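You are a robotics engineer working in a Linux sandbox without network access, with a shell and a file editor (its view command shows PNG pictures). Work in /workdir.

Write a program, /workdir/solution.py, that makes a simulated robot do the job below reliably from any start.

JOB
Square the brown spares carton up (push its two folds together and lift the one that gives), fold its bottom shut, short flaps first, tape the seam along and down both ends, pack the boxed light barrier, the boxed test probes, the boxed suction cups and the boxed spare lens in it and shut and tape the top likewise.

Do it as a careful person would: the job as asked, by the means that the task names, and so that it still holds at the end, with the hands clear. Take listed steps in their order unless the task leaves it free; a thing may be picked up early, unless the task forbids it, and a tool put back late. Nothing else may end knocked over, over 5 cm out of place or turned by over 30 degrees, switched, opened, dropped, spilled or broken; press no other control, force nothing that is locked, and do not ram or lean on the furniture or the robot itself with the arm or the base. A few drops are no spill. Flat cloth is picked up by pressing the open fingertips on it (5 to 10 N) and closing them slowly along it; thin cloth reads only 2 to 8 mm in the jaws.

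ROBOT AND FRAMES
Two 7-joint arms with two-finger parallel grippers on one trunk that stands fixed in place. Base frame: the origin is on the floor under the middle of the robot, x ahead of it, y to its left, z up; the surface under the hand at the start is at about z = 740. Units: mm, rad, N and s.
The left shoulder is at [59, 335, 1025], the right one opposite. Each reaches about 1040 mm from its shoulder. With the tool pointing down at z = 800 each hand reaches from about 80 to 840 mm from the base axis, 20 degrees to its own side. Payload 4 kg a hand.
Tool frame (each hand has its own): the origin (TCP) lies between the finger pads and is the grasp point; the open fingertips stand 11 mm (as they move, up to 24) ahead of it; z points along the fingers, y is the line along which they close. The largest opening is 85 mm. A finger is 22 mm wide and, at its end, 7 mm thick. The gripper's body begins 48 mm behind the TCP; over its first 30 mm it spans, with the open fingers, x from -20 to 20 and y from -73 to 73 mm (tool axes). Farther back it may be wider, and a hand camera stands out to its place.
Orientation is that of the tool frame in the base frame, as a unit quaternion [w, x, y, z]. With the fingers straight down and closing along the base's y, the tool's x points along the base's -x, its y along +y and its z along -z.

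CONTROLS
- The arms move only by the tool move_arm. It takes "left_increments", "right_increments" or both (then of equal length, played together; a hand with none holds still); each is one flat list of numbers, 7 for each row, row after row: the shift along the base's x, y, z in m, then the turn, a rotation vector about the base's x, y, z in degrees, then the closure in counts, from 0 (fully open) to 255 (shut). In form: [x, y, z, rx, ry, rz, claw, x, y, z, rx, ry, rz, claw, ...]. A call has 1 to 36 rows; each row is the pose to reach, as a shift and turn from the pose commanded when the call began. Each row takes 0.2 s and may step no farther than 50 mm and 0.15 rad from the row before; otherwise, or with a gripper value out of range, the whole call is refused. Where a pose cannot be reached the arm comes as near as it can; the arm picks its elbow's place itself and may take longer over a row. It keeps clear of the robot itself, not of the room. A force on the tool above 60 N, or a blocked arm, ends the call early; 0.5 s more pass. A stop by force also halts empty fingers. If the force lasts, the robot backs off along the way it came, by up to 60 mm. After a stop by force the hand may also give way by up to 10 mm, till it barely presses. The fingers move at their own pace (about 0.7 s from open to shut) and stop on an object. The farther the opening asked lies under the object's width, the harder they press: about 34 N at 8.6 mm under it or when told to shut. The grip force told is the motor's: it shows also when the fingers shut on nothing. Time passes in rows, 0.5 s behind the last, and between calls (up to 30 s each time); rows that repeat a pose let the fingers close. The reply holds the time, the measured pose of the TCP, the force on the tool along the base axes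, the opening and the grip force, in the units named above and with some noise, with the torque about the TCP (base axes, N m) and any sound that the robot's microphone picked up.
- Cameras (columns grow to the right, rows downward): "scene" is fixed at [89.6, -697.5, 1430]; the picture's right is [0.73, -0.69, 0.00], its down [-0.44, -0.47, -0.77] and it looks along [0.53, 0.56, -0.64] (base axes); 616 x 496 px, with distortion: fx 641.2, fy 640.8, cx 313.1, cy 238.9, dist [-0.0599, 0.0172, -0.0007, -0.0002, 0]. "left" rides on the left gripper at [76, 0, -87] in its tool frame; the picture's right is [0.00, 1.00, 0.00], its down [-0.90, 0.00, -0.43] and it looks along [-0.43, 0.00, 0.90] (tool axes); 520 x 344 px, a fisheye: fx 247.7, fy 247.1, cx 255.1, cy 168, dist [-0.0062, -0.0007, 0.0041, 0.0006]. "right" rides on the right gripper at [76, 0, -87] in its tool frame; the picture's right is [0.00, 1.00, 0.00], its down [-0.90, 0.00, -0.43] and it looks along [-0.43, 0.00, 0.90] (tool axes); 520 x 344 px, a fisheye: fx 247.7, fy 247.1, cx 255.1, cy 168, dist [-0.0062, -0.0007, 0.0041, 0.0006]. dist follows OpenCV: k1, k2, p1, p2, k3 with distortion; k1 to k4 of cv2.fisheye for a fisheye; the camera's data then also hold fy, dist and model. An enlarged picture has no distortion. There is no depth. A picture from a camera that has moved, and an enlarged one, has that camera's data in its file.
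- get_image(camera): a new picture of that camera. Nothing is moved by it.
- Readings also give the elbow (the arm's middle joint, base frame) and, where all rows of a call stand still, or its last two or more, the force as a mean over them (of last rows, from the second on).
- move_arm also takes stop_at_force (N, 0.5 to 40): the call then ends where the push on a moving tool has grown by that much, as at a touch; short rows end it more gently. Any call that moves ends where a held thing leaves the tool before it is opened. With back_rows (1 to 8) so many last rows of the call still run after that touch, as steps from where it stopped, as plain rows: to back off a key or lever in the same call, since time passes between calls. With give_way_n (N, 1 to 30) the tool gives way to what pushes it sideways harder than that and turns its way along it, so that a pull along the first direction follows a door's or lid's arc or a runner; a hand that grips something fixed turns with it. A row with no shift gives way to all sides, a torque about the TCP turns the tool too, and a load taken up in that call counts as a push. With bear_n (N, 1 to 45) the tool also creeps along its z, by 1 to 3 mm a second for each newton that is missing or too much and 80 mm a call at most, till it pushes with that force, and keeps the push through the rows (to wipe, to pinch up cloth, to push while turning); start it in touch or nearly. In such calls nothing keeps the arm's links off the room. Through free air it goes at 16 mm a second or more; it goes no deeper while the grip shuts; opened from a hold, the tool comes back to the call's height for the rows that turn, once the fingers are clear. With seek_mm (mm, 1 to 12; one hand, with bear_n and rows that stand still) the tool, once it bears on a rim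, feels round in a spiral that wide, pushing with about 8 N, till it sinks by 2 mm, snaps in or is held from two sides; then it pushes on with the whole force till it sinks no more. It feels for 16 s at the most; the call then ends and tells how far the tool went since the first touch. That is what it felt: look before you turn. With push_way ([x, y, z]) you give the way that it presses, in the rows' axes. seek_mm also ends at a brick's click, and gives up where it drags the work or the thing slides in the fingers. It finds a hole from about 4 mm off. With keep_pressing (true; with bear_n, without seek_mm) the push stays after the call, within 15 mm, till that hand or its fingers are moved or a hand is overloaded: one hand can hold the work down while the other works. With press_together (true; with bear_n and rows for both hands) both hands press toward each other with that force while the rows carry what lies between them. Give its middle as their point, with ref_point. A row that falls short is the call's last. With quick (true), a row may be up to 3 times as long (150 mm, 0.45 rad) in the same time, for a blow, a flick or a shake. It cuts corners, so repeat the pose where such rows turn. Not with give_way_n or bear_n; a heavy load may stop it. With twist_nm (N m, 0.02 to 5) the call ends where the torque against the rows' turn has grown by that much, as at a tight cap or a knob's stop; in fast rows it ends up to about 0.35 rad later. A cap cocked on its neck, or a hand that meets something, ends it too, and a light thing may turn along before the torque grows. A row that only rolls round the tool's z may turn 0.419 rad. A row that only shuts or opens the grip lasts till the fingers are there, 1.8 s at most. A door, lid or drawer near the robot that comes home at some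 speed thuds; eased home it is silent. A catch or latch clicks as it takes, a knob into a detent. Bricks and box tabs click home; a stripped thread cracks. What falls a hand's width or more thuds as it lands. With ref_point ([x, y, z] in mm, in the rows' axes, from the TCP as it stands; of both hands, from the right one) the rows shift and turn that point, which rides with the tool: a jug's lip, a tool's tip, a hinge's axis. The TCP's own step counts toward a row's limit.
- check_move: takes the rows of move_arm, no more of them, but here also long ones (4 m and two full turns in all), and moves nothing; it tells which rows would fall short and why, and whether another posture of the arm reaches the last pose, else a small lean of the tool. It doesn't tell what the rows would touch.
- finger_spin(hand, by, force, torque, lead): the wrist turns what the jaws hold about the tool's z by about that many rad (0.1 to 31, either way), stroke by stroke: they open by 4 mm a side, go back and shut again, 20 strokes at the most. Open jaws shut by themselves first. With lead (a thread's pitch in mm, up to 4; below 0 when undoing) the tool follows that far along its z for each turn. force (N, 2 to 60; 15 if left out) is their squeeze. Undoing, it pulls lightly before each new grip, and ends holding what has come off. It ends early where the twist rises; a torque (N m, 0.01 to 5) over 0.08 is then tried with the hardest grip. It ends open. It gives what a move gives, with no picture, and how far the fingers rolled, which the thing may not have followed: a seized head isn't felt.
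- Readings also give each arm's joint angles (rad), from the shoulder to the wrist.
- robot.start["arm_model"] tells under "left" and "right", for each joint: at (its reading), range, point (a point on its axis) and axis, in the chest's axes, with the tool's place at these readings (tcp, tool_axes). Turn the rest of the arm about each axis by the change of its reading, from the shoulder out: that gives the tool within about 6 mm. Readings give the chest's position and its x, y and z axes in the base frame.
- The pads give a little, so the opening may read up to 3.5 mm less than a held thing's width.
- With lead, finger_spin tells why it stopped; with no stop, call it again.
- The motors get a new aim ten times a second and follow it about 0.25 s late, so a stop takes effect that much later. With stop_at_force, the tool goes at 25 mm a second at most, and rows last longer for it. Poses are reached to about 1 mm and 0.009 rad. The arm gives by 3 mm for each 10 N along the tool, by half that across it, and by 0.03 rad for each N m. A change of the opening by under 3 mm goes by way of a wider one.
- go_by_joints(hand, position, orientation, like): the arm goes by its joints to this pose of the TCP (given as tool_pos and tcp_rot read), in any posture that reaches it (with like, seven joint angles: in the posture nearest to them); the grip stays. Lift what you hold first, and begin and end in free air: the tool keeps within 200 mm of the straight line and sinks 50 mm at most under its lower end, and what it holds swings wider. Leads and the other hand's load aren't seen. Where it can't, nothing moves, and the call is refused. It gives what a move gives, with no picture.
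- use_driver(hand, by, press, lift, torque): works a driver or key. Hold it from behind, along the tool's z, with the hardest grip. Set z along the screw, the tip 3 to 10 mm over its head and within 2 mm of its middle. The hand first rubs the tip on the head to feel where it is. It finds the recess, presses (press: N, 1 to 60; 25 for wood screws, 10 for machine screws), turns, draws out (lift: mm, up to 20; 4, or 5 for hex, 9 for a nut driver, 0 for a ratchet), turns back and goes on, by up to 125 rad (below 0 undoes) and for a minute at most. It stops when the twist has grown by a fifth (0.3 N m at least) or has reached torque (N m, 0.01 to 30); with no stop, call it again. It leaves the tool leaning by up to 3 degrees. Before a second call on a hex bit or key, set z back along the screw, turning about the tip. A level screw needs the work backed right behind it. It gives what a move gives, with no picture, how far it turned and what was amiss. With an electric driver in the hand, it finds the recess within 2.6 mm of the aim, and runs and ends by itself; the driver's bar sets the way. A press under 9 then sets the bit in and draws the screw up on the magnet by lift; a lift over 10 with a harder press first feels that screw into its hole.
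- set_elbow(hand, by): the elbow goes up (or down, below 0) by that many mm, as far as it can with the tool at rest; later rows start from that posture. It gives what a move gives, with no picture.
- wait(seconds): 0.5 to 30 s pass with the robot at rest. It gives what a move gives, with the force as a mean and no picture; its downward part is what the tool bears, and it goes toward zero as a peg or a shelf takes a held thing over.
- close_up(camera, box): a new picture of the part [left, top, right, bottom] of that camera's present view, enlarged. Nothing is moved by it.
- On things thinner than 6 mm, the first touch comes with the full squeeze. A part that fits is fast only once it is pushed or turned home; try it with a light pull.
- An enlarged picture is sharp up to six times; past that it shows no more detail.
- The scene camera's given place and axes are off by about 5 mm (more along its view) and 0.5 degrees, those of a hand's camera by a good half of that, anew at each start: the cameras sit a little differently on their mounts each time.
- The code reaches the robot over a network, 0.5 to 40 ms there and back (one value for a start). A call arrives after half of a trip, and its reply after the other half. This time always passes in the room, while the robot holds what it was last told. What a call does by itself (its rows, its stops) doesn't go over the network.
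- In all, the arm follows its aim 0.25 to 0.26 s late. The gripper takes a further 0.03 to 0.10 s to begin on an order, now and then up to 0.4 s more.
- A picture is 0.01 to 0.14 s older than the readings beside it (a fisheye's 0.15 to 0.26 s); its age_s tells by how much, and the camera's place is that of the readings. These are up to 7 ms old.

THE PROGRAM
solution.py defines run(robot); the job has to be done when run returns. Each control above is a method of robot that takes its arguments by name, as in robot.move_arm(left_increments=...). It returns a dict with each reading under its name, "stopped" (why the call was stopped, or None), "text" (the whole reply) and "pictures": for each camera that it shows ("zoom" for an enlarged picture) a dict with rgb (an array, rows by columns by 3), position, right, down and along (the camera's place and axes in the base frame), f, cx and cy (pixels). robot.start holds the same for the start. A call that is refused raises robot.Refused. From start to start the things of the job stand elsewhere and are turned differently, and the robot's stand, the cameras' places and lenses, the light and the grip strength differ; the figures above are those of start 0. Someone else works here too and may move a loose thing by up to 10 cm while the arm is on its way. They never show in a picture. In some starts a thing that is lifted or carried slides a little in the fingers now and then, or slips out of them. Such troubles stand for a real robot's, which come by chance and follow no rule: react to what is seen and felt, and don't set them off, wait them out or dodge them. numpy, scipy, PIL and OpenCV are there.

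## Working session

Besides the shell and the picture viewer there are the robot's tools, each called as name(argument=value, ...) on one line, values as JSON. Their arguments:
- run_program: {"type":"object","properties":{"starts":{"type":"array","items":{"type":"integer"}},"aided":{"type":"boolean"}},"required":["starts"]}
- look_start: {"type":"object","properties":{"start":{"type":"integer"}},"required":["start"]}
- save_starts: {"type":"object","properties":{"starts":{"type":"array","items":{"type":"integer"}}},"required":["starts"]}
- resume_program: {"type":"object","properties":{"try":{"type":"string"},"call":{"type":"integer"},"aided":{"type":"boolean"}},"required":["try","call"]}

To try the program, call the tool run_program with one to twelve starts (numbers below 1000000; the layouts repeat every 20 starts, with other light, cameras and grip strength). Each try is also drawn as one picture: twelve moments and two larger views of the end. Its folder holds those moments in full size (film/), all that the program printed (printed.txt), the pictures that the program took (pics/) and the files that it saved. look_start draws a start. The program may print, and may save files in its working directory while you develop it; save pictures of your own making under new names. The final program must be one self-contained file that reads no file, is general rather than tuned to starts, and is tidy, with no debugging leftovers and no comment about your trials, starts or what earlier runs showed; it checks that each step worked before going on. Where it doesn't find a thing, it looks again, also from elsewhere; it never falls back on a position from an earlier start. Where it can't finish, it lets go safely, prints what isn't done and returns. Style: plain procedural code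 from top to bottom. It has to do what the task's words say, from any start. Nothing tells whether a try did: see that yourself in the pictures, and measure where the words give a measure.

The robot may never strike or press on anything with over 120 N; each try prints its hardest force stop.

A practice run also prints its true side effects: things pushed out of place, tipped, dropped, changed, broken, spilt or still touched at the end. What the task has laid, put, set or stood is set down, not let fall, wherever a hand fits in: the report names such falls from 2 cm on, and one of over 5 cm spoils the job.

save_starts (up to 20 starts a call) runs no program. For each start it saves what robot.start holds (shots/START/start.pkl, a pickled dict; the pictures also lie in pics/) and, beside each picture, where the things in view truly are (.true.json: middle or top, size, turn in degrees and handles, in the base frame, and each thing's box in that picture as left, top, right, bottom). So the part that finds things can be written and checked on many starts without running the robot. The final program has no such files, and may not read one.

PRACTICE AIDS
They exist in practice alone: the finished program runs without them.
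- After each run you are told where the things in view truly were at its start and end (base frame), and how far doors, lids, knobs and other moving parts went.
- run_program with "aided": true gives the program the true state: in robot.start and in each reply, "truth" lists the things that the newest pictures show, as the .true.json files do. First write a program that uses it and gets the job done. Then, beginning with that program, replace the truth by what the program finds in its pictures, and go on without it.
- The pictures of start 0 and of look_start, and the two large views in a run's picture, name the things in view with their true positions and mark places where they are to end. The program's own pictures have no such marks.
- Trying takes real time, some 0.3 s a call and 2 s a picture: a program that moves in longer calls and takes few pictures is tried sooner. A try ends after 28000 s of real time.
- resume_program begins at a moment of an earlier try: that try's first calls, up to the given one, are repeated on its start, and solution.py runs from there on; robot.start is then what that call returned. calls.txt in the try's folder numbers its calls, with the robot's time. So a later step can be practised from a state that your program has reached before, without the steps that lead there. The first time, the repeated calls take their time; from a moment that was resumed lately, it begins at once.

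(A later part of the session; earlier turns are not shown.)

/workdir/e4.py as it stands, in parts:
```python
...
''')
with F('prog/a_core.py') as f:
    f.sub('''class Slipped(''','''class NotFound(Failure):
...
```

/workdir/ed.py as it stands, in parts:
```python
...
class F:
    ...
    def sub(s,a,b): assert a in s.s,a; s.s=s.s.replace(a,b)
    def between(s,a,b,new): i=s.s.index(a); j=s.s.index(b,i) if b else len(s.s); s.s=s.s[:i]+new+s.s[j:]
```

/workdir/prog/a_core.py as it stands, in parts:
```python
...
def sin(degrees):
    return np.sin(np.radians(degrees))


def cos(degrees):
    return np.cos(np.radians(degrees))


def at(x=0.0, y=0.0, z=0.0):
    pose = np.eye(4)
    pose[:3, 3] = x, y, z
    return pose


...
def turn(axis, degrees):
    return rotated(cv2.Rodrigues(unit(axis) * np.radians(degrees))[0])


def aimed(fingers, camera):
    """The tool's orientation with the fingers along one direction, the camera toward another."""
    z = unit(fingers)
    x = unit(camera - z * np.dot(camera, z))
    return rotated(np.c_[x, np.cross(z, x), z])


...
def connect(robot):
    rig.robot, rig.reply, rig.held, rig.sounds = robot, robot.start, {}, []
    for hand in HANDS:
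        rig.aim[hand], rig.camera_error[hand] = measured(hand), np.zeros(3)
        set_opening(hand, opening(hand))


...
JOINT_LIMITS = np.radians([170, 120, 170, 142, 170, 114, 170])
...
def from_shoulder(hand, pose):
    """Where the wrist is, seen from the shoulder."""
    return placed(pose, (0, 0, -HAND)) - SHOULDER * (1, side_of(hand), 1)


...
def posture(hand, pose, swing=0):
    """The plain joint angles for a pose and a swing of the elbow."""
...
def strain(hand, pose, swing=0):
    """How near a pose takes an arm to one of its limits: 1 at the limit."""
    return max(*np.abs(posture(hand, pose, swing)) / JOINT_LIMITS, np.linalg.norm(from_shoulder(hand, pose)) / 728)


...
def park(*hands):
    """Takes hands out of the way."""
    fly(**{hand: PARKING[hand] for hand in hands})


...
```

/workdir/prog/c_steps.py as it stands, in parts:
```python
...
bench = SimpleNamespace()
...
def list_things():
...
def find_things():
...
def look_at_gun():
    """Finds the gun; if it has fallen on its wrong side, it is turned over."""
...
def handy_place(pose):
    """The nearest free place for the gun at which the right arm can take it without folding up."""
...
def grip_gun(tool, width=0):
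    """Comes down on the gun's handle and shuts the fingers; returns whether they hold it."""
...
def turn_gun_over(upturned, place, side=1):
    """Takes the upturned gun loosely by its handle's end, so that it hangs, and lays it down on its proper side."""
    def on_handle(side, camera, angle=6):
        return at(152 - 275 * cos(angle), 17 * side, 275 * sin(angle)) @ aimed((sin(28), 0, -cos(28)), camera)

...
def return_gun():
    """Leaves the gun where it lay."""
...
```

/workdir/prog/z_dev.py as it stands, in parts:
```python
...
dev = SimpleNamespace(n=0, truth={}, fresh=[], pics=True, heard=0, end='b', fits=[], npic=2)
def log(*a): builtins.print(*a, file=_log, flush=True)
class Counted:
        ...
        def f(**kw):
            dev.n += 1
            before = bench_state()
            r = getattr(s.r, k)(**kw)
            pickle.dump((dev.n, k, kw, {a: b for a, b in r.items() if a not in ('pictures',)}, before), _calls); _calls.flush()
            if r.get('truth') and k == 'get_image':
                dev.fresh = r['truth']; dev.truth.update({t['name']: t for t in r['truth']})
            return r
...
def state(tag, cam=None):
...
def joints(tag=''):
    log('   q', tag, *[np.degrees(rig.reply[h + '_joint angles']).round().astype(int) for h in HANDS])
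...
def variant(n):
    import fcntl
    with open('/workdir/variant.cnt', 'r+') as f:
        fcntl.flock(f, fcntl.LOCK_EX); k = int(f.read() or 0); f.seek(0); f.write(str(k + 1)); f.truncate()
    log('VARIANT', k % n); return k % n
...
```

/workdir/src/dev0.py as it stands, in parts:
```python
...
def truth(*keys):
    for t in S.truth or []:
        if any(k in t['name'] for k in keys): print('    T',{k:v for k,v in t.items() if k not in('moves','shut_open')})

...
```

```bash
cd /workdir; sed -n 1,480p prog/c_steps.py
```

```text
# ---------------------------------------------------------------- the bench and the plan

bench = SimpleNamespace()

UPSIDE_DOWN, UPRIGHT, ON_SIDE = 121.5, 54.0, 73.0


def new_thing(name, colour, shape, **more):
    return SimpleNamespace(name=name, colour=colour, shape=shape, form=(), pose=BASE, fallen=False, **more)


def new_box(name, colour, size, along, lean, offset):
    """A box, its place along the carton's seam and how it is held."""
    box = new_thing("boxed " + name, colour, lambda: [block(*box.size)], size=size, along=along, lean=lean, offset=offset)
    return box


def footprint(thing):
    return filled([placed(thing.pose, part) for part in thing.shape(*thing.form)])


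def list_things():
    bench.boxes = [new_box("light barrier", "blue", (90, 46, 32), -47, 25, 14),
                   new_box("test probes", "yellow", (70, 42, 26), 42, 0, -12),
                   new_box("suction cups", "green", (80, 40, 34), -47, 25, 14),
                   new_box("spare lens", "white", (66, 48, 40), 42, 0, -12)]
    bench.gun = new_thing("tape gun", "red", tape_gun)
    bench.carton = new_thing("carton", "brown", flat_carton)


def find_things():
    views = [view_of(hand, rig.reply["pictures"][hand]) for hand in HANDS]
    move(**{hand: at(z=1130 - spot(rig.aim[hand])[2]) @ rig.aim[hand] for hand in HANDS})
    views += survey(HANDS)
    free = grown(grown(np.max([from_above(view, ["table"], TABLE)[0] for view in views], axis=0) > 0.5, -2), 2)
    _, labels, stats, _ = cv2.connectedComponentsWithStats(free)
    free = labels == 1 + stats[1:, cv2.CC_STAT_AREA].argmax()
    bench.region = filled([map_points(free)])
    for thing in (bench.gun, bench.carton, *bench.boxes):
        seek(views, thing)
        dev_fit(thing, SimpleNamespace(pose=thing.pose, form=(), quality=9), None)  #dev
    calibrate("right", bench.gun)
    movable = filled([placed(bench.gun.pose, part) for part in GUN_OUTLINE])
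    for thing in (bench.carton, *bench.boxes):
        movable |= footprint(thing)
    bench.free = grown(grown(free | (grown(movable, 6) & bench.region), 2), -2)
    bench.region = grown(bench.free, 3)
    calibrate("left", min(bench.boxes, key=lambda box: apart(box.pose, at(430, 150, TABLE))))
    park("left")
    look_at_flat()
    plan_places()


def look_at_flat():
    """Finds the flat carton, its frame turned so that the printed wall, over the fold that gives, is on the right."""
    carton = bench.carton
    set_opening("right", 85)
    view = locate("right", carton, lambda pose: eye(spot(pose), 380 + 140 * abs(sin(heading(pose))), X))
    left, right = [share_of(view, "print", block(60, 110, 10, y=y), carton.pose) for y in (70, -70)]
    log('   print', round(left, 3), round(right, 3))  #dev
    carton.pose = carton.pose @ turn(Z, 180 * (left > right))


def plan_places():
    """Chooses where the carton is turned flat, squared up, tipped and taped, clear of the gun and of what stands behind."""
    gun_side = spot(bench.gun.pose)[1] + 69
    square_y, work_y = max(gun_side + 295, -190), max(gun_side + 200, -190)
    taken = map_points(bench.free == 0)
    behind = taken[(taken[:, 0] > 560) & (taken[:, 1] > square_y - 240) & (taken[:, 1] < square_y + 100)]
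    bench.depth = behind[:, 0].min()
    bench.turning = at(min(bench.depth - 225, 470), max(gun_side + 225, square_y - 70), TABLE)
    bench.squaring = at(min(bench.depth - 140, 470), square_y - 70, TABLE)
    bench.tipping = at(482, work_y, TABLE)
    bench.taping = at(450, max(gun_side + 170, -190), TABLE) @ turn(Z, 10)
    log('   plan', bench.depth, *[spot(p)[:2] for p in (bench.turning, bench.squaring, bench.taping)])  #dev


def slides():
    """The poses through which the flat carton is slid to the place where it is squared up."""
    yaw = heading(bench.carton.pose)
    if abs(yaw) < 25:
        return [bench.carton.pose, bench.squaring]
    return [bench.carton.pose, *[bench.turning @ turn(Z, angle) for angle in sweep(yaw, 0, 45)], bench.squaring]


def work_area():
    """The map of where the carton and the hands come down to the height of the boxes."""
    poses = slides()
    outlines = [np.r_[placed(blend(first, second, share), block(280, 380, 0))]
                for first, second in zip(poses[1:], poses[2:]) for share in (0, 0.25, 0.5, 0.75)]
    outlines += [np.r_[placed(poses[0], block(236, 332, 0)), placed(poses[1], block(280, 380, 0))],
                 placed(bench.squaring, block(280, 440, 0, y=20)), placed(bench.squaring, block(60, 330, 0, y=165)),
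                 placed(bench.tipping, block(290, 340, 0)), placed(bench.taping, block(290, 346, 0))]
    return filled(outlines)


# ---------------------------------------------------------------- the boxes

HAND_OUTLINE = np.array([(97, 0, -82), (97, 0, -115), (-53, 0, -82), (-53, 0, -122), (0, 73, -60), (0, -73, -60),
                         (77, 48, -140), (77, -48, -140), (-40, 0, -160)])


def box_grasp(box):
    """The left tool's pose in a box's frame; the camera is toward the frame's -x."""
    return at(box.offset, 0, box.size[2] + 3) @ aimed((-sin(box.lean), 0, -cos(box.lean)), -X)


def handier_end(box, pose):
    """Of a box's two like frames, the one from which the left hand takes it more easily."""
    def trouble(pose):
        tool = pose @ box_grasp(box)
        outline = placed(tool, HAND_OUTLINE)
        in_carton = (np.abs(placed(np.linalg.inv(bench.carton.pose), outline))[:, :2] < (88, 118)).all(axis=1).any()
        effort = max(strain("left", at(z=lift) @ tool) for lift in (0, 50))
        return (2 * effort + 3 * (effort > 1) + 2 * (outline[:, 0].max() > bench.depth + 30)
                + 5 * (in_carton and bench.carton.shape is not flat_carton))
    return min((pose, pose @ turn(Z, 180)), key=trouble)


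def find_fallen(box):
    """Finds where a box has landed, and on which of its faces."""
    long, middle, short = sorted(box.size, reverse=True)
    box.size = long, middle, short
    seek(survey(["left"]), box)
    go_to_look(left=eye(spot(box.pose) + 40 * Z, 260, -Y))
    view = snapshot("left")
    seek([view], box)
    fits = {size: max((fit(view, box.colour, lambda: [block(*size)], box.pose @ turn(Z, yaw)) for yaw in (0, 45, 90, 135)),
                      key=lambda found: found.score)
            for size in ((long, middle, short), (long, short, middle), (middle, short, long))}
    log('   fallen', {size: (round(found.score), round(found.quality, 2)) for size, found in fits.items()})  #dev
    box.size = max(fits, key=lambda size: fits[size].score)
    box.pose, box.fallen = fits[box.size].pose, False


def take_box(box):
    """Picks a box up with the left hand."""
    for _ in range(4):
        set_opening("left", 85)
        if box.fallen:
            find_fallen(box)
        locate("left", box, lambda pose: at(z=95) @ handier_end(box, pose) @ box_grasp(box))
        grasp = min((pose @ box_grasp(box) for pose in (box.pose, box.pose @ turn(Z, 180))),
                    key=lambda tool: np.linalg.norm(rotation_between(rig.aim["left"], tool)))
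        box.pose = grasp @ np.linalg.inv(box_grasp(box))
        set_opening("left", box.size[1] + 18)
        move(at(z=32) @ grasp, step=25)
        move(grasp, step=5, touch=6)
        if apart(rig.aim["left"], grasp) < 7:
            grip("left", box.size[1] - 10)
            state('gripped')  #dev
            if abs(opening("left") - box.size[1] + 1) < 4:
                hold("left", box)
                move(at(z=50) @ grasp, step=17)
                state('lifted')  #dev
                return
        box.fallen = True
        release("left", box.size[1] + 18)
        move(at(z=95) @ grasp, step=25)
    raise Failure(f"the {box.name} can't be picked up")


def free_place(box, avoided):
    """The nearest place on the table with room for a box and the fingers round it."""
    taken = (bench.free == 0) | (avoided > 0)
    for other in bench.boxes:
        if other is not box:
            taken |= footprint(other) > 0
    room = cv2.distanceTransform(np.uint8(~taken), cv2.DIST_L2, 5)[~taken] * CELL
    points = map_points(~taken)
    cost = np.linalg.norm(points - spot(box.pose)[:2], axis=1) + 30 * np.maximum(box.size[0] / 2 + 22 - room, 0)
    for index in cost.argsort():
        for yaw in (0, 20, -20, 40, -40):
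            place = at(*points[index], TABLE) @ turn(Z, heading(box.pose) + yaw)
            if all(strain("left", at(z=lift) @ place @ box_grasp(box)) < 0.97 for lift in (0, 50)):
                log('   room', room[index], points[index], yaw)  #dev
                return place
    raise Failure(f"there is no room for the {box.name}")


def put_box_down(box, place):
    goal = place @ box_grasp(box)
    if spot(rig.aim["left"])[2] > 900:
        fly(within_reach("left", at(z=90) @ goal))
    move([within_reach("left", at(z=max(spot(goal)[2] + 90 - spot(pose)[2], 0)) @ pose)
          for pose in (rig.aim["left"], goal)] + [at(z=28) @ goal], step=35)
    move(at(z=-6) @ goal, step=5, touch=4)
    box.pose = place
    release("left", box.size[1] + 9)
    move([at(z=40) @ goal, within_reach("left", at(z=95) @ goal)], step=[15, 45])
    state('put down')  #dev


def clear_work_area():
    area = work_area()
    for box in bench.boxes * 3:
        if box.fallen:
            find_fallen(box)
        if (grown(footprint(box), 1) & area).any():
            park("right")
            with suppress(Slipped):
                take_box(box)
                put_box_down(box, free_place(box, area))
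    dev_map(area)  #dev


# ---------------------------------------------------------------- squaring the carton up

def slide(start, goal):
    """Presses on the flat carton with both hands and slides it from one pose to another."""
    between = at(*spot(start)) @ turn(Z, -wrapped(heading(goal) - heading(start)) / 2)
    pads = {"left": at(0, 95, 7) @ aimed((0, -sin(30), -cos(30)), -Y) @ at(11, 0, -20),
            "right": at(0, -95, 10) @ aimed(-Z, X) @ at(z=-20)}
    for hand in HANDS:
        set_opening(hand, 50)
    above = {hand: at(z=25) @ between @ pad for hand, pad in pads.items()}
    if all(apart(rig.aim[hand], above[hand]) < 100 for hand in HANDS):
        move(**above, step=30)
    else:
        fly(**above)
    paths = {}
    for hand, pad in pads.items():
        path = [blend(start, goal, share) @ np.linalg.inv(start) @ between @ pad for share in sweep(0, 1, 0.1)]
        paths[hand] = path + [at(z=27) @ path[-1]]
    move(**paths, step=[7] + [22] * 10 + [9])


def bring_carton():
    for _ in range(4):
        clear_work_area()
        if spot(rig.aim["left"])[1] < 200:
            park("left")
        planned = bench.carton.pose
        look_at_flat()
        if apart(bench.carton.pose, bench.squaring) < 12 and abs(heading(bench.carton.pose)) < 4:
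            return
        if apart(bench.carton.pose, planned) < 10:
            poses = slides()
            for start, goal in zip(poses, poses[1:]):
                slide(start, goal)
            bench.carton.pose = bench.squaring
    raise Failure("the flat carton does not slide")


def left_on_fold(angle, squeeze):
    """The left fingers' sides against the left fold, leaning away as the carton rises to an angle."""
    lean = np.clip(0.68 * (angle - 45), 5, 34)
    return (at(0, 100 - squeeze + min(angle / 30, 3), 2 + 11 * sin(lean)) @ turn(X, -lean)
            @ at(0, 11, 20) @ aimed(-Z, Y))


def rising_fold(angle, radius=140.0):
    return np.array([0, -100 - radius * cos(angle), 3 + radius * sin(angle)])


def right_on_fold(angle, squeeze):
    """The right fingers' sides against the rising fold; toward the end one finger comes over the roof."""
    depth = np.interp(angle, [0, 45], [7, 10])
    tip = rising_fold(angle) + (-27.5, squeeze - min(angle / 20, 3), -depth)
    return (at(*tip) @ turn(Z, np.interp(angle, [70, 95], [0, 45]))
            @ turn(X, -np.interp(angle, [25, 45], [8, 0]))
            @ turn(Y, -np.interp(angle, [45, 70], [0, 24])) @ aimed(-Z, -Y) @ at(11, -27.5, -20))


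def open_carton(flat, squeeze):
    """Pushes the folds together, lifts the right one and bends the carton past square so that it stays."""
    def both_on_folds(stages):
        move([left_on_fold(*stage) for stage in stages], [right_on_fold(*stage) for stage in stages], floor)

    floor = flat @ at(0, 70, 0)
    left, right = left_on_fold(2.4, -15), right_on_fold(2.4, -15)
    for hand in HANDS:
        set_opening(hand, 47)
    fly(floor @ at(z=130) @ left, floor @ at(z=130) @ right)
    move([at(z=15) @ left, left], [at(z=15) @ right, right], floor, step=[45, 8])

    stages = [(2.4, reach) for reach in (*np.linspace(-8, squeeze, 7), squeeze, squeeze, squeeze)]
    angles = np.r_[sweep(2.4, 6, 0.9)[1:], sweep(6, 12, 1.5)[1:], sweep(12, 45, 3)[1:]]
    stages += zip(angles, np.interp(angles, [6, 12, 25, 45], [squeeze, 14, 5, 1.5]))
    both_on_folds(stages)
    state('45')  #dev
    loosen(*HANDS)
    if (force("left") - force("right")) @ flat[:3, 1] / 2 > 13:
        both_on_folds([(angle, -3) for angle in (25, 12, 2.4)] + [(2.4, -15)])
        return False
    both_on_folds([(angle, np.interp(angle, [45, 92], [1.5, 0])) for angle in sweep(45, 95, 3)[1:]])
    state('95')  #dev

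    left, right = left_on_fold(95, 0), right_on_fold(95, 0)
    stages = [(95, 5), (95, 11), (95, 17)] + [(95, 19)] * 3
    stages += [(angle, np.interp(angle, [110, 134], [19, 14])) for angle in sweep(95, 134, 4.5)]
    stages += [(angle, np.interp(angle, [80, 100, 134], [5, 10, 14])) for angle in sweep(134, 80, 6)]
    path = [at(*(rising_fold(angle) - rising_fold(95) - depth * Z)) @ right for angle, depth in stages]
    path += [at(0, -15, 15) @ path[-1], at(0, -90, 150) @ path[-1]]
    away = [left] * 4 + [at(0, 25, 20) @ left] + [at(0, 25 + 25 * k, 20 + 34 * k) @ left for k in range(1, 6)]
    loosen(*HANDS)
    move(away, path, floor)
    return True


def stays_open():
    """Looks at the opened carton, which lies on a long wall."""
    carton, flat = bench.carton, bench.carton.pose
    carton.pose, carton.shape, carton.form = flat @ at(0, 54, 0), lying_carton, (77,)
    set_opening("left", 85)
    with suppress(Failure):
        locate("left", carton, lambda pose: pose @ eye((0, 0, 70), 390, Y, (0, -sin(30), -cos(30))))
        if 55 < carton.form[0] < 110:
            return True
    carton.pose, carton.shape, carton.form = flat, flat_carton, ()
    return False


def square_up():
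    carton = bench.carton
    for squeeze in (27, 29, 29):
        bring_carton()
        if open_carton(carton.pose, squeeze) and stays_open():
            break
    else:
        raise Failure("the carton does not open")
    lying = carton.pose @ at(z=3 + 70 * sin(carton.form[0]))
    tipped, standing = [place @ at(z=UPSIDE_DOWN) for place in (bench.tipping, bench.taping)]
    reach_for_ends(lying)
    carry(lying, tipped, (12, 0, 12), tip=90)
    carry(tipped, standing, (0, 0, 10), skew=6)
    leave_ends(standing)
    carton.pose = bench.taping


# ---------------------------------------------------------------- turning the carton over

def on_end_walls(poses, tilt, gap, skew=0.0):
    """Both hands' paths with the fingertips a gap away from the short walls.

    tilt turns the hands about the seam's direction; skew turns each with its wall about the vertical.
    """
    return [[pose @ turn(Y, tilt) @ at(0, side * (103 + gap), 0) @ turn(Z, skew)
             @ aimed((0, -side, -1), side * Y) @ at(11, 0, -20) for pose in poses] for side in (1, -1)]


def reach_for_ends(carton):
    """Brings the hands to both ends of the carton, with the elbows where the wrists can tip it."""
    fly(*[path[0] for path in on_end_walls([at(z=1030 - spot(carton)[2]) @ carton], 0, 50)])
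    for hand, swing in zip(HANDS, (-18, -3)):
        travel(hand, rig.aim[hand], swing)
        set_opening(hand, 41)
    move(*on_end_walls([at(z=35) @ carton], 0, 35))


def leave_ends(carton):
    move(*on_end_walls([at(z=50) @ carton, at(z=1050 - spot(carton)[2]) @ carton], 0, 45))


def carry(carton, goal, grasp, tip=0, skew=0.0):
    """Takes the carton between the hands and sets it down elsewhere, tipped away from the robot.

    carton and goal are upright frames in its middle before and after; grasp is the point
    between the hands, in the first of them.
    """
    def hands(poses, gap, skew=0.0):
        return on_end_walls([pose @ at(*grasp) for pose in poses], -tip / 2, gap, skew)

    def check_squeeze():
        if (force("left") - force("right")) @ carton[:3, 1] / 2 < 5:
            raise Failure("the carton is not between the hands")

    for hand in HANDS:
        set_opening(hand, 41)
    move(*[near + shut for near, shut in zip(hands([carton], 22), hands([carton], -10))], step=[45, 5])
    state('squeezed')  #dev
    check_squeeze()
    height = 900 if tip else spot(carton)[2] + 10
    lifted, over = [at(z=height - spot(pose)[2]) @ pose for pose in (carton, goal)]
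    path = [lifted] + [blend(lifted, over, share) @ turn(Y, tip * share) for share in sweep(0, 1, 1 / 12 if tip else 0.2)[1:]]
    steps = [20] + [45] * (len(path) - 1) + [20, 5]
    path += [at(z=lift) @ goal @ turn(Y, tip) for lift in (8, -2)]
    loosen(*HANDS)
    move(*hands(path, -10, skew), step=steps)
    state('down')  #dev
    check_squeeze()
    loosen(*HANDS)
    move(*hands(path[-1:], 22, skew), step=6)


def look_down_on_carton(height):
    """Finds the standing carton, whose top is at a height over the table, with the right hand's camera."""
    carton = bench.carton
    carton.shape, carton.form = standing_carton(height), (90,)
    set_opening("right", 85)
    return locate("right", carton, lambda pose: pose @ eye(height * Z, 235, X))


def turn_over():
    carton = bench.carton
    look_down_on_carton(UPSIDE_DOWN + LID)
    upside_down, on_side, upright = [bench.tipping @ at(z=middle) for middle in (UPSIDE_DOWN, ON_SIDE, UPRIGHT)]
    reach_for_ends(carton.pose @ at(z=UPSIDE_DOWN))
    carry(carton.pose @ at(z=UPSIDE_DOWN), upside_down, (0, 0, 0))
    carry(upside_down, on_side, (-20, 0, 0), tip=90)
    leave_ends(on_side)
    reach_for_ends(on_side)
    carry(on_side, upright, (-26, 0, 15), tip=90)
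    carry(upright, bench.taping @ at(z=UPRIGHT), (0, 0, 26))
    leave_ends(bench.taping @ at(z=UPRIGHT))
    carton.pose = bench.taping


# ---------------------------------------------------------------- packing

def look_into_carton():
    carton = bench.carton
    carton.shape, carton.form = standing_carton(UPRIGHT + 121), (90,)
    set_opening("left", 85)
    return locate("left", carton, lambda pose: pose @ eye((UPRIGHT + 121) * Z, 280, -Y, (0, -0.05, -1)))


def place_in_carton(box):
    """The boxes go into two stacks on the seam."""
    below = bench.boxes[:bench.boxes.index(box)]
    floor = 7.5 + sum(other.size[2] for other in below if other.along == box.along)
    return bench.carton.pose @ at(0, box.along, floor) @ turn(Z, 90)


def lower_into_carton(box):
    """Sets the held box down in the carton; if it would stand out over the rim, it is lifted out again."""
    place = place_in_carton(box)
    goal, floor = place @ box_grasp(box), spot(place)[2] - TABLE
    inward = at(*bench.carton.pose[:3, 1] * (16 if box.lean else 0))
    entry = at(z=UPRIGHT + 145 - floor) @ inward @ goal
    fly(entry)
    state('entry')  #dev
    move([at(z=30) @ inward @ goal, at(z=14) @ goal, at(z=-floor) @ goal], step=5, touch=4)
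    short = spot(rig.aim["left"])[2] - spot(goal)[2]
    log('   short', round(short, 1))  #dev
    state('set')  #dev
    if floor + short + box.size[2] < UPRIGHT + 44:
        release("left", box.size[1] + 9)
    move([at(z=25) @ rig.aim["left"], at(z=15) @ entry], step=[8, 20])


def pack_box(box):
    for _ in range(5):
        with suppress(Slipped):
            take_box(box)
            lower_into_carton(box)
            if rig.held:
                put_box_down(box, box.pose)
        view = look_into_carton()
        log('   share', share_of(view, box.colour, block(*box.size), place_in_carton(box)), share_of(view, box.colour, block(130, 190, 40), bench.carton.pose))  #dev
        state('packed')  #dev
        if share_of(view, box.colour, block(130, 190, 40), bench.carton.pose) > 0.05:
            return
        box.fallen = True
    raise Failure(f"the {box.name} does not go in")


def pack():
    park("right")
    look_into_carton()
    for box in bench.boxes:
        pack_box(box)
    park("left")


# ---------------------------------------------------------------- folding the flaps

LID = 53.5


def short_flap(side, angle):
    """A frame on a short flap's hinge: z along the flap, y toward the robot's left while it stands."""
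    return at(0, side * 100, 46.5) @ turn(X, side * angle)


def long_flap(side, angle):
    """A frame on the hinge of the far (side 1) or near (side -1) long flap: z along the flap."""
    return at(side * 70, 0, 50.5) @ turn(Y, -side * angle)
```

```bash
cd /workdir; sed -n 481,964p prog/c_steps.py
```

```text
def from_left(tilt):
    return aimed((0, -sin(tilt), -cos(tilt)), Y)


def left_on_short(angle, gap=0.0):
    edge = 11 * np.clip((angle + 5) / 20, 0, 1)
    radius = min(53, 40 / max(sin(angle), 0.1))
    return at(*placed(short_flap(1, angle), (-12, 3 + gap, radius))) @ from_left(70) @ at(-edge, 0, -19)


def right_on_short(angle, gap=0.0):
    """The open right hand astride the right short flap, its outer finger on the flap."""
    return at(*placed(short_flap(-1, angle), (-12, -3 - gap, 53))) @ aimed(-Z, X) @ at(0, -42.5, -11)


def left_pinching(angle, gap=0.0):
    return long_flap(1, angle) @ at(1.5, 92, 54) @ aimed((0, -1, -0.15), -Z) @ at(z=-gap)


def right_on_long(angle, gap=0.0):
    radius = np.interp(angle, [0, 100], [60, 42])
    return (at(*placed(long_flap(-1, angle), (-3 - gap, -25, radius))) @ aimed(-Z, X)
            @ at(-11 * np.clip((90 - angle) / 20, -1, 1), 0, -11))


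def left_on_long(angle, gap=0.0):
    """The half-open left hand with its far finger on the far flap; it ends astride the seam."""
    radius = np.interp(angle, [20, 97], [58, 42])
    return at(*placed(long_flap(1, angle), (3 + gap, 75, radius)) - 28 * X) @ from_left(55) @ at(-11, 0, -20)


def fold_short_flaps(carton):
    """Folds both short flaps and leaves the right hand holding them down."""
    set_opening("left", 60)
    set_opening("right", 85)
    left, right = left_on_short(0, 25), right_on_short(0, 20)
    fly(carton @ at(0, 30, 110) @ left, carton @ at(z=70) @ right)
    stages = [(angle, min(angle, 49)) for angle in sweep(0, 95, 7)]
    stages += [(95, angle) for angle in sweep(49, 97, 7)[1:]]
    move([left] + [left_on_short(angle) for angle, _ in stages],
         [right] + [right_on_short(angle) for _, angle in stages], carton, step=[30] + [9] * len(stages))
    state('shorts')  #dev
    expect(l=85, r=85)  #dev
    set_opening("left", 64)
    move([at(0, 10, 25) @ left_on_short(95), at(0, 70, 45) @ left_on_short(95)], frame=carton, step=[10, 30])


def fold_long_flaps(carton):
    """Folds the long flaps over the held short ones, and leaves the left hand holding them down."""
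    set_opening("left", 50)
    move([left_pinching(0, 70), left_pinching(0, 30), left_pinching(0)], frame=carton, step=[45, 30, 10])
    grip("left", 0)
    state('pinched')  #dev
    move([left_pinching(angle) for angle in sweep(0, 52, 6)[1:]], frame=carton)
    state('52')  #dev
    expect(b=45)  #dev

    near = right_on_long(0, 20)
    path = [np.linalg.inv(carton) @ at(z=95) @ rig.aim["right"], at(z=40) @ near, near]
    path += [right_on_long(angle) for angle in sweep(0, 100, 6)]
    move(right=path, frame=carton, step=[25, 45, 45] + [8] * (len(path) - 3))
    state('near')  #dev

    move([left_pinching(angle) for angle in (46, 40, 34)], frame=carton)
    grip("left", 28)
    move(left_pinching(32, 60), frame=carton, step=12)
    set_opening("left", 55)
    path = [at(z=50) @ left_pinching(32, 60), at(z=30) @ left_on_long(20, 20), left_on_long(20, 20)]
    path += [left_on_long(angle) for angle in sweep(20, 97, 6)] + [at(z=-7) @ left_on_long(97)]
    move(path, frame=carton, step=[45] * 3 + [8] * (len(path) - 3))
    state('shut')  #dev
    move(right=[at(z=30) @ right_on_long(100), at(0, -60, 170) @ right_on_long(100)], frame=carton, step=[10, 45])
    state('held')  #dev
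    expect(b=80, f=80)  #dev


def check_long_flaps(middle):
    carton = bench.carton
    carton.shape, carton.form = standing_carton(middle + LID), (90,)
    fly(right=carton.pose @ eye((0, -30, middle + LID), 260, X))
    if not refit(snapshot("right"), carton):
        raise Failure("the long flaps are not down")


def shut(middle):
    """Folds the flaps of the upper end, with the carton's middle at a height over the table."""
    carton = bench.carton
    dev.end = 'b' if middle > 100 else 't'  #dev
    look_down_on_carton(middle + 121)
    fold_short_flaps(carton.pose @ at(z=middle))
    carton.shape, carton.form = half_shut_carton(middle), ()
    move(carton.pose @ eye((0, 0, middle + 10), 380, Y, (0, -1, -1)))
    if not refit(snapshot("left"), carton):
        raise Failure("the short flaps are not down")
    fold_long_flaps(carton.pose @ at(z=middle))
    check_long_flaps(middle)


# ---------------------------------------------------------------- taping

# The gun's frame: x from the handle to the roller, y to the blade's side, z up as it lies.
ROLLER = np.array([141.5, -50.5, 29])
GUN_GRASP = at(-55, -17, 31) @ aimed((sin(42), 0, -cos(42)), -X)
GUN_TAPE = [(x, y, 29) for x, y in ((141, -50), (120, -48), (100, -46), (80, -44), (35, -44), (10, -38))]
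GUN_OUTLINE = [block(140, 26, 0, -85, -17), block(112, 112, 0, 35, 10), block(80, 80, 0, 115, -25)]


def over_gun(pose):
    return eye(placed(pose, (-35, 0, 50)), 240, unit((1, -6, 0)))


def look_at_gun():
    """Finds the gun; if it has fallen on its wrong side, it is turned over."""
    for _ in range(3):
        set_opening("right", 85)
        with suppress(NotFound):
            return locate("right", bench.gun, over_gun)
        upturned = new_thing("tape gun", "gun", upturned_gun)
        seek(survey(["right"]), upturned)
        locate("right", upturned, over_gun)
        with suppress(Slipped):
            turn_gun_over(upturned.pose, handy_place(bench.gun.home))
    raise Failure("the tape gun can't be turned over")


def gun_near(pose, distance, degrees):
    return apart(bench.gun.pose, pose) < distance and abs(wrapped(heading(bench.gun.pose) - heading(pose))) < degrees


def handy_place(pose):
    """The nearest free place for the gun at which the right arm can take it without folding up."""
    hand = [block(70, 40, 0, -175, -17), block(50, 130, 0, -95, -17)]
    changes = sorted(np.mgrid[0:150:10, 0:-50:-10, 0:35:5].reshape(3, -1).T, key=lambda change: abs(change) @ (1, 1, 3))
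    for x, y, yaw in changes:
        place = at(x, y) @ pose @ at(35, 10) @ turn(Z, yaw) @ at(-35, -10)
        if (np.linalg.norm(from_shoulder("right", place @ GUN_GRASP)) > 272
                and bench.free[filled([placed(place, part) for part in GUN_OUTLINE + hand]) > 0].all()):
            log('   handy', x, y, yaw)  #dev
            return place
    raise Failure("there is no room to take the tape gun")


def grip_gun(tool, width=0):
    """Comes down on the gun's handle and shuts the fingers; returns whether they hold it."""
    set_opening("right", 52)
    fly(right=at(z=65) @ tool)
    move(right=tool, step=5, touch=8)
    if apart(rig.aim["right"], tool) < 7:
        grip("right", width)
        if 17 < opening("right") < 27:
            hold("right", bench.gun)
            bench.gun.grasp = np.linalg.inv(bench.gun.pose) @ tool
            return True
    leave_gun()
    return False


def leave_gun():
    release("right", 52)
    move(right=[at(z=40) @ rig.aim["right"], at(z=90) @ rig.aim["right"]], step=[15, 25])


def set_gun_down(place):
    tool = place @ bench.gun.grasp
    travel("right", within_reach("right", at(z=250) @ tool))
    move(right=at(z=35) @ tool, step=30)
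    move(right=at(z=-8) @ tool, step=5, touch=5)
    bench.gun.pose = place
    leave_gun()
    state('gun down'); joints()  #dev


def lift_gun():
    move(right=[at(z=40) @ rig.aim["right"], within_reach("right", at(z=250) @ rig.aim["right"])], step=[10, 45])
    state('gun up'); joints()  #dev


def shift_gun(goal):
    """Takes the gun's handle from above and slides the gun to a pose, or carries it there if that is far."""
    start = bench.gun.pose
    grasp = min((at(-45, -17, 31) @ aimed(-Z, camera) for camera in (X, -X)),
                key=lambda grasp: max(strain("right", pose @ grasp) for pose in (start, goal)))
    if not grip_gun(start @ grasp):
        return
    if gun_near(goal, 160, 40):
        move(right=[at(z=1) @ pose @ grasp for pose in (start, goal)], step=12, swing=0.05)
        bench.gun.pose = goal
        leave_gun()
    else:
        lift_gun()
        set_gun_down(goal)
    state('shifted')  #dev


def turn_gun_over(upturned, place, side=1):
    """Takes the upturned gun loosely by its handle's end, so that it hangs, and lays it down on its proper side."""
    def on_handle(side, camera, angle=6):
        return at(152 - 275 * cos(angle), 17 * side, 275 * sin(angle)) @ aimed((sin(28), 0, -cos(28)), camera)

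    camera = min((X, -X), key=lambda camera: max(strain("right", upturned @ on_handle(side, camera)),
                                                 strain("right", place @ on_handle(-side, -camera))))
    if grip_gun(upturned @ on_handle(side, camera), 17):
        state('loose', 'scene')  #dev
        move(right=[at(z=60) @ rig.aim["right"], within_reach("right", at(z=440) @ rig.aim["right"])], step=[8, 20])
        state('hanging', 'scene'); log(dev.truth['red tape gun'])  #dev
        path = [within_reach("right", place @ on_handle(-side, -camera, angle)) for angle in sweep(96, 6, 6)]
        travel("right", within_reach("right", at(z=195) @ path[0]))
        state('carried', 'scene'); log(dev.truth['red tape gun'])  #dev
        move(right=path, step=12)
        state('laid', 'scene'); log(dev.truth['red tape gun'])  #dev
        bench.gun.pose = place
        leave_gun()


def take_gun():
    handy = handy_place(bench.gun.home)
    for _ in range(6):
        with suppress(Slipped):
            if np.linalg.norm(from_shoulder("right", bench.gun.pose @ GUN_GRASP)) < 260 or not gun_near(handy, 40, 15):
                shift_gun(handy)
            elif grip_gun(bench.gun.pose @ GUN_GRASP):
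                lift_gun()
                return
        look_at_gun()
    raise Failure("the tape gun can't be picked up")


def return_gun():
    """Leaves the gun where it lay."""
    gun = bench.gun
    for _ in range(5):
        with suppress(Slipped):
            if "right" in rig.held:
                set_gun_down(gun.pose)
            look_at_gun()
            if gun_near(gun.home, 20, 10):
                return
            shift_gun(gun.home)
    raise Failure("the tape gun can't be put back")


def rolling(along, height, lean, facing=0.0, push=0.0):
    """The tool's pose with the roller's axle at a place in the seam's plane.

    lean is the handle's angle and facing that of the carton's face, both from the vertical toward
    the right. The hand goes as much farther as the gun gives when it pushes on that face.
    """
    give = push * np.array([0.45 * cos(facing - lean), -1.35 * sin(facing - lean), 0])
    return at(2, along, height) @ turn(X, lean) @ rotated(np.c_[-Z, -Y, -X]) @ at(*give - ROLLER) @ bench.gun.grasp


def on_top(along, lean, push=8):
    return rolling(along, LID + 12, lean, 0, push)


def on_wall(side, height, lean, push=6):
    return rolling(side * 115, height, lean, -side * 90, push)


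def round_edge(side, slope, lean, push=5):
    return rolling(side * (99 + 16 * sin(slope)), LID - 4 + 16 * cos(slope), lean, -side * slope, push)


def roll(carton, poses, **options):
    """Moves the gun while the left hand holds the carton."""
    loosen("left")
    move(np.linalg.inv(carton) @ rig.aim["left"] @ at(z=1), poses, carton, **options)


def check_gun(carton):
    """Holds the gun up before the left camera and finds how far it has tipped in the fingers."""
    move(right=rolling(-190, 105, 42), frame=carton)
    view = snapshot("left")

    def match(grasp):
        gun = measured("right") @ np.linalg.inv(grasp)
        return tape_contrast(view, placed(gun, GUN_TAPE), gun[:3, 2]).mean()

    grasp = max((GUN_GRASP @ at(z=17) @ turn(Y, angle) @ at(z=-17) for angle in sweep(-20, 20, 0.5)), key=match)
    log('   gun tipped %.1f match %.2f' % (-np.degrees(rotation_between(grasp, GUN_GRASP))[1], match(grasp)))  #dev
    if match(grasp) > 0.25:
        bench.gun.grasp = grasp
    dev_tip()  #dev


def tape_runs():
    """Whether the tape was heard to unwind since the last question, and has not torn since."""
    sounds, rig.sounds = [sound for sound in rig.sounds if sound in ("rip", "snap")], []
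    dev.heard = 0  #dev
    return sounds[-1:] == ["rip"]


def start_tape(carton):
    """Sticks the tape on the right wall and rolls up it and over the edge to the middle of the seam.

    Returns the carton's frame as it was felt on the way, or None if the tape did not hold.
    """
    swing_elbow("right", 95)
    tape_runs()
    roll(carton, [rolling(-135, -10, 42), on_wall(-1, -5, 42)], step=[45, 5])
    carton = bear("right", [on_wall(-1, -5, 42)] * 5 + [on_wall(-1, 32, 42)], carton, carton[:3, 1], 7, step=4)
    state('start')  #dev
    if not tape_runs():
        return None
    path = [round_edge(-1, slope, slope * 0.6 - 12) for slope in sweep(90, 0, 7.5)]
    roll(carton, path[:9], step=6)
    swing_elbow("right", 80)
    roll(carton, path[9:] + [on_top(-78, -12)], step=6)
    state('corner')  #dev
    carton = bear("right", [on_top(-78, -12)] * 6, carton, -Z, 8, step=6)
    swing_elbow("right", 60)
    tape_runs()
    roll(carton, on_top(15, -10), step=9)
    state('middle')  #dev
    dev_tip()  #dev
    return carton if tape_runs() else None


def steadying(lift):
    """The left hand behind the gun, reaching over the carton from its far side."""
    return at(45, -45, LID + lift) @ turn(Z, -40) @ from_left(55) @ at(-11, 0, -20)


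def change_hold(carton, felt):
    """The left hand lets the gun pass and takes hold behind it, with its elbow out of the right arm's way."""
    joints('middle')  #dev
    first = np.linalg.inv(carton) @ rig.aim["left"]
    loosen("left")
    move([at(z=33) @ first, at(40, 70, 53) @ first, at(105, 175) @ steadying(60)], frame=carton, step=[8, 30, 45])
    set_opening("left", 36)
    travel("left", rig.aim["left"], 55)
    swing_elbow("right", 42)
    move(right=on_top(80, -30), frame=felt, step=9)
    state('alone')  #dev
    move([steadying(25), steadying(0), at(y=8) @ steadying(-19)], frame=carton, step=[45, 7, 7])
    swing_elbow("right", 15)
    state('steady'); joints()  #dev


def tape_last_wall(carton):
    """Rolls over the last edge and down the left wall, and tears the tape off there."""
    path = [at(y=8 * sin(slope) ** 2) @ round_edge(1, slope, -30 - slope / 4, 8 - slope / 30) for slope in sweep(0, 90, 10)]
    roll(carton, path + [at(y=8) @ on_wall(1, 40, -53)], step=5)
    state('edge')  #dev
    carton = bear("right", [on_wall(1, 40, -53)] * 7 + [on_wall(1, -10, -53)] * 3, carton @ at(y=8), -carton[:3, 1], 7, step=4)
    state('last wall'); dev_tip()  #dev
    roll(carton, [rolling(150, -5, -50), rolling(175, 50, -25), rolling(175, 140, -20)], step=[9, 20, 20])
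    state('torn'); joints()  #dev


def run_tape(carton):
    """Runs one strip up the right end, along the seam and down the left end, while the left hand holds the flaps."""
    travel("right", carton @ rolling(-190, 105, 42), 30)
    move(at(z=-13) @ left_on_long(97), frame=carton)
    for _ in range(4):
        check_gun(carton)
        felt = start_tape(carton)
        if felt is not None:
            break
        move(right=at(*-25 * carton[:3, 1] + 25 * Z) @ rig.aim["right"], step=10)
    else:
        raise Failure("the tape does not stick")
    log('   felt', spot(felt) - spot(carton))  #dev
    change_hold(carton, felt)
    tape_last_wall(felt)
    loosen("left")
    move([steadying(25), at(105, 275) @ steadying(200)], frame=carton, step=[8, 45])
    state('free', 'scene')  #dev
    for pose in (rolling(0, 135, 10), rolling(-190, 130, 40)):
        swing_elbow("right", 42)
        move(right=pose, frame=carton)
        joints('over')  #dev
    swing_elbow("right", 15)


def is_taped(middle):
    """Looks at the carton from above and from both ends: the strip has to show all along the seam and down each end."""
    views = [look_down_on_carton(middle + LID)]
    carton = bench.carton.pose @ at(z=middle)
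    on_ends = []
    for hand in ("right", "left"):
        side = side_of(hand)
        set_opening(hand, 85)
        go_to_look(**{hand: carton @ eye((0, side * 103, 30), 240, side * Y, (0, -side, -1))})
        views.append(snapshot(hand))
        end = placed(carton, [(0, side * 103, LID - depth) for depth in (14, 24, 34)])
        on_ends.append(tape_contrast(views[-1], end, carton[:3, 0]))
        log('   tape', hand, (tape_contrast(views[-1], placed(carton, [(0, side * 103, LID - depth) for depth in range(10, 90, 5)]), carton[:3, 0]) * 100).round().astype(int))  #dev
        park(hand)
    seam = placed(carton, [(0, along, LID) for along in range(-80, 90, 16)])
    on_seam = np.max([tape_contrast(view, seam, carton[:3, 0]) for view in views], axis=0)
    log('   tape top', (on_seam * 100).round().astype(int))  #dev
    return min(on_seam.min(), np.min(on_ends)) > 0.12


def holds_flaps(middle):
    return apart(rig.aim["left"], bench.carton.pose @ at(z=middle) @ left_on_long(97)) < 25


def break_off(middle):
    """Draws the gun up and away, which tears the tape, before the left hand lets go of the carton."""
    back_off("right")
    for height in (260, 330):
        with suppress(Failure):
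            rise = max(TABLE + middle + height - spot(rig.aim["right"])[2], 0)
            move(right=within_reach("right", at(z=rise) @ rig.aim["right"]), step=20)
        if not holds_flaps(middle) and apart(rig.aim["left"], PARKING["left"]) > 30:
            back_off("left")
            park("left")


def tape(middle):
    """Tapes the upper seam, whose flaps the left hand holds; a strip that falls short gets another one over it."""
    park("right")
    look_at_gun()
    bench.gun.home = bench.gun.pose
    for _ in range(4):
        carton = bench.carton.pose @ at(z=middle)
        if not holds_flaps(middle):
            set_opening("left", 55)
            fly(carton @ at(z=40) @ left_on_long(97))
            move(at(z=-7) @ left_on_long(97), frame=carton, step=8)
        take_gun()
        try:
            run_tape(carton)
        except Failure as trouble:
            log('   TROUBLE', trouble); state('trouble', 'scene')  #dev
            break_off(middle)
        if holds_flaps(middle):
            return_gun()
            check_long_flaps(middle)
        else:
            return_gun()
            park(*HANDS)
            if is_taped(middle):
                return
            log('   NOT TAPED')  #dev
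        look_at_gun()
    raise Failure("the tape does not go on")


# ---------------------------------------------------------------- the job

def let_go():
    """Puts down what the hands hold and takes them out of the way, as far as that can be done."""
    with suppress(Failure, rig.robot.Refused):
        if (force("left") - force("right"))[1] > 16:
            move(*[at(z=-110) @ rig.aim[hand] for hand in HANDS], step=5, touch=5)
        back_off(*HANDS)
    with suppress(Failure, rig.robot.Refused):
        if "left" in rig.held:
            put_box_down(rig.held["left"], rig.held["left"].pose)
        park("left")
    with suppress(Failure, rig.robot.Refused):
        if "right" in rig.held:
            move(right=within_reach("right", at(z=max(1150 - spot(rig.aim["right"])[2], 0)) @ rig.aim["right"]))
            return_gun()
        park("right")


def run(robot):
    connect(robot)
    list_things()
    steps = [("find the things", find_things),
             ("square the carton up", square_up),
             ("fold the bottom shut", lambda: shut(UPSIDE_DOWN)),
             ("tape the bottom", lambda: tape(UPSIDE_DOWN)),
             ("turn the carton over", turn_over),
             ("pack the boxes", pack),
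             ("fold the top shut", lambda: shut(UPRIGHT)),
             ("tape the top", lambda: tape(UPRIGHT))]
    for index, (name, step) in enumerate(steps):
        try:
            log('STEP', name)  #dev
            step()
        except (Failure, robot.Refused) as trouble:
            state('FAILED', 'scene'); joints(str(trouble)[:200])  #dev
            let_go()
            print(f"Stopped: {trouble}. Not done: {', '.join(name for name, _ in steps[index:])}.")
            return
    park(*HANDS)
    print("The carton is packed, shut and taped.")
```

```bash
cd /workdir; cat > e5.py <<'EOF'
from ed import F
with F('prog/a_core.py') as f:
    f.sub('''    return max(*np.abs(posture(hand, pose, swing)) / JOINT_LIMITS, np.linalg.norm(from_shoulder(hand, pose)) / 728)
''', '''    span = np.linalg.norm(from_shoulder(hand, pose))
    return max(*np.abs(posture(hand, pose, swing)) / JOINT_LIMITS, span / 728, 243 / span)
''')
with F('prog/c_steps.py') as f:
    f.between('    def on_handle(side, camera, angle=6):', '''        state('loose', 'scene')  #dev''', '''    def on_handle(side, camera, lean=28, angle=6):
        return at(152 - 275 * cos(angle), 17 * side, 275 * sin(angle)) @ aimed((sin(lean), 0, -cos(lean)), camera)

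    def trouble(camera, lean):
        return max(strain("right", upturned @ on_handle(side, camera, lean)),
                   strain("right", place @ on_handle(-side, -camera)), 0.98) - lean / 1000

    camera, lean = min(((camera, lean) for camera in (X, -X) for lean in (28, 14, 0, -14)), key=lambda way: trouble(*way))
    log('   turn over', camera, lean, trouble(camera, lean))  #dev
    if grip_gun(upturned @ on_handle(side, camera, lean), 17):
''')
    f.sub('place @ on_handle(-side, -camera, angle))', 'place @ on_handle(-side, -camera, 28, angle))')
EOF
cat ed.py; python3 e5.py; sed -n '/^def turn_gun_over/,/^def take_gun/p' prog/c_steps.py
cat > prog/x1.py <<'EOF'
def run(robot):
    dev.aided = True; dev.truth = {t['name']: t for t in robot.start.get('truth') or []}
    connect(Counted(robot)); list_things(); find_things()
    park("right"); look_at_gun(); bench.gun.home = bench.gun.pose
    place = handy_place(bench.gun.pose) @ at(0, -10) @ turn(Z, (0, 25)[variant(2)])
    try:
        turn_gun_over(bench.gun.pose, place, -1)
        state('flipped', 'scene'); log(dev.truth['red tape gun'])
        bench.gun.pose = bench.gun.home
        return_gun()
    except Failure as e:
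        log('FAILED', e); joints()
    state('end', 'scene'); log(dev.truth['red tape gun'])
EOF
./mk.sh a_core.py b_vision.py c_steps.py z_dev.py x1.py
```

```text
# edit helper: with F('prog/x.py') as f: f.sub(a,b); f.between(a,b,new)
class F:
    def __init__(s,p): s.p='/workdir/'+p; s.s=open(s.p).read()
    def __enter__(s): return s
    def __exit__(s,t,*a):
        if not t: open(s.p,'w').write(s.s)
    def sub(s,a,b): assert a in s.s,a; s.s=s.s.replace(a,b)
    def between(s,a,b,new): i=s.s.index(a); j=s.s.index(b,i) if b else len(s.s); s.s=s.s[:i]+new+s.s[j:]
def turn_gun_over(upturned, place, side=1):
    """Takes the upturned gun loosely by its handle's end, so that it hangs, and lays it down on its proper side."""
    def on_handle(side, camera, lean=28, angle=6):
        return at(152 - 275 * cos(angle), 17 * side, 275 * sin(angle)) @ aimed((sin(lean), 0, -cos(lean)), camera)

    def trouble(camera, lean):
        return max(strain("right", upturned @ on_handle(side, camera, lean)),
                   strain("right", place @ on_handle(-side, -camera)), 0.98) - lean / 1000

    camera, lean = min(((camera, lean) for camera in (X, -X) for lean in (28, 14, 0, -14)), key=lambda way: trouble(*way))
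    log('   turn over', camera, lean, trouble(camera, lean))  #dev
    if grip_gun(upturned @ on_handle(side, camera, lean), 17):
        state('loose', 'scene')  #dev
        move(right=[at(z=60) @ rig.aim["right"], within_reach("right", at(z=440) @ rig.aim["right"])], step=[8, 20])
        state('hanging', 'scene'); log(dev.truth['red tape gun'])  #dev
        path = [within_reach("right", place @ on_handle(-side, -camera, 28, angle)) for angle in sweep(96, 6, 6)]
        travel("right", within_reach("right", at(z=195) @ path[0]))
        state('carried', 'scene'); log(dev.truth['red tape gun'])  #dev
        move(right=path, step=12)
        state('laid', 'scene'); log(dev.truth['red tape gun'])  #dev
        bench.gun.pose = place
        leave_gun()


def take_gun():
```

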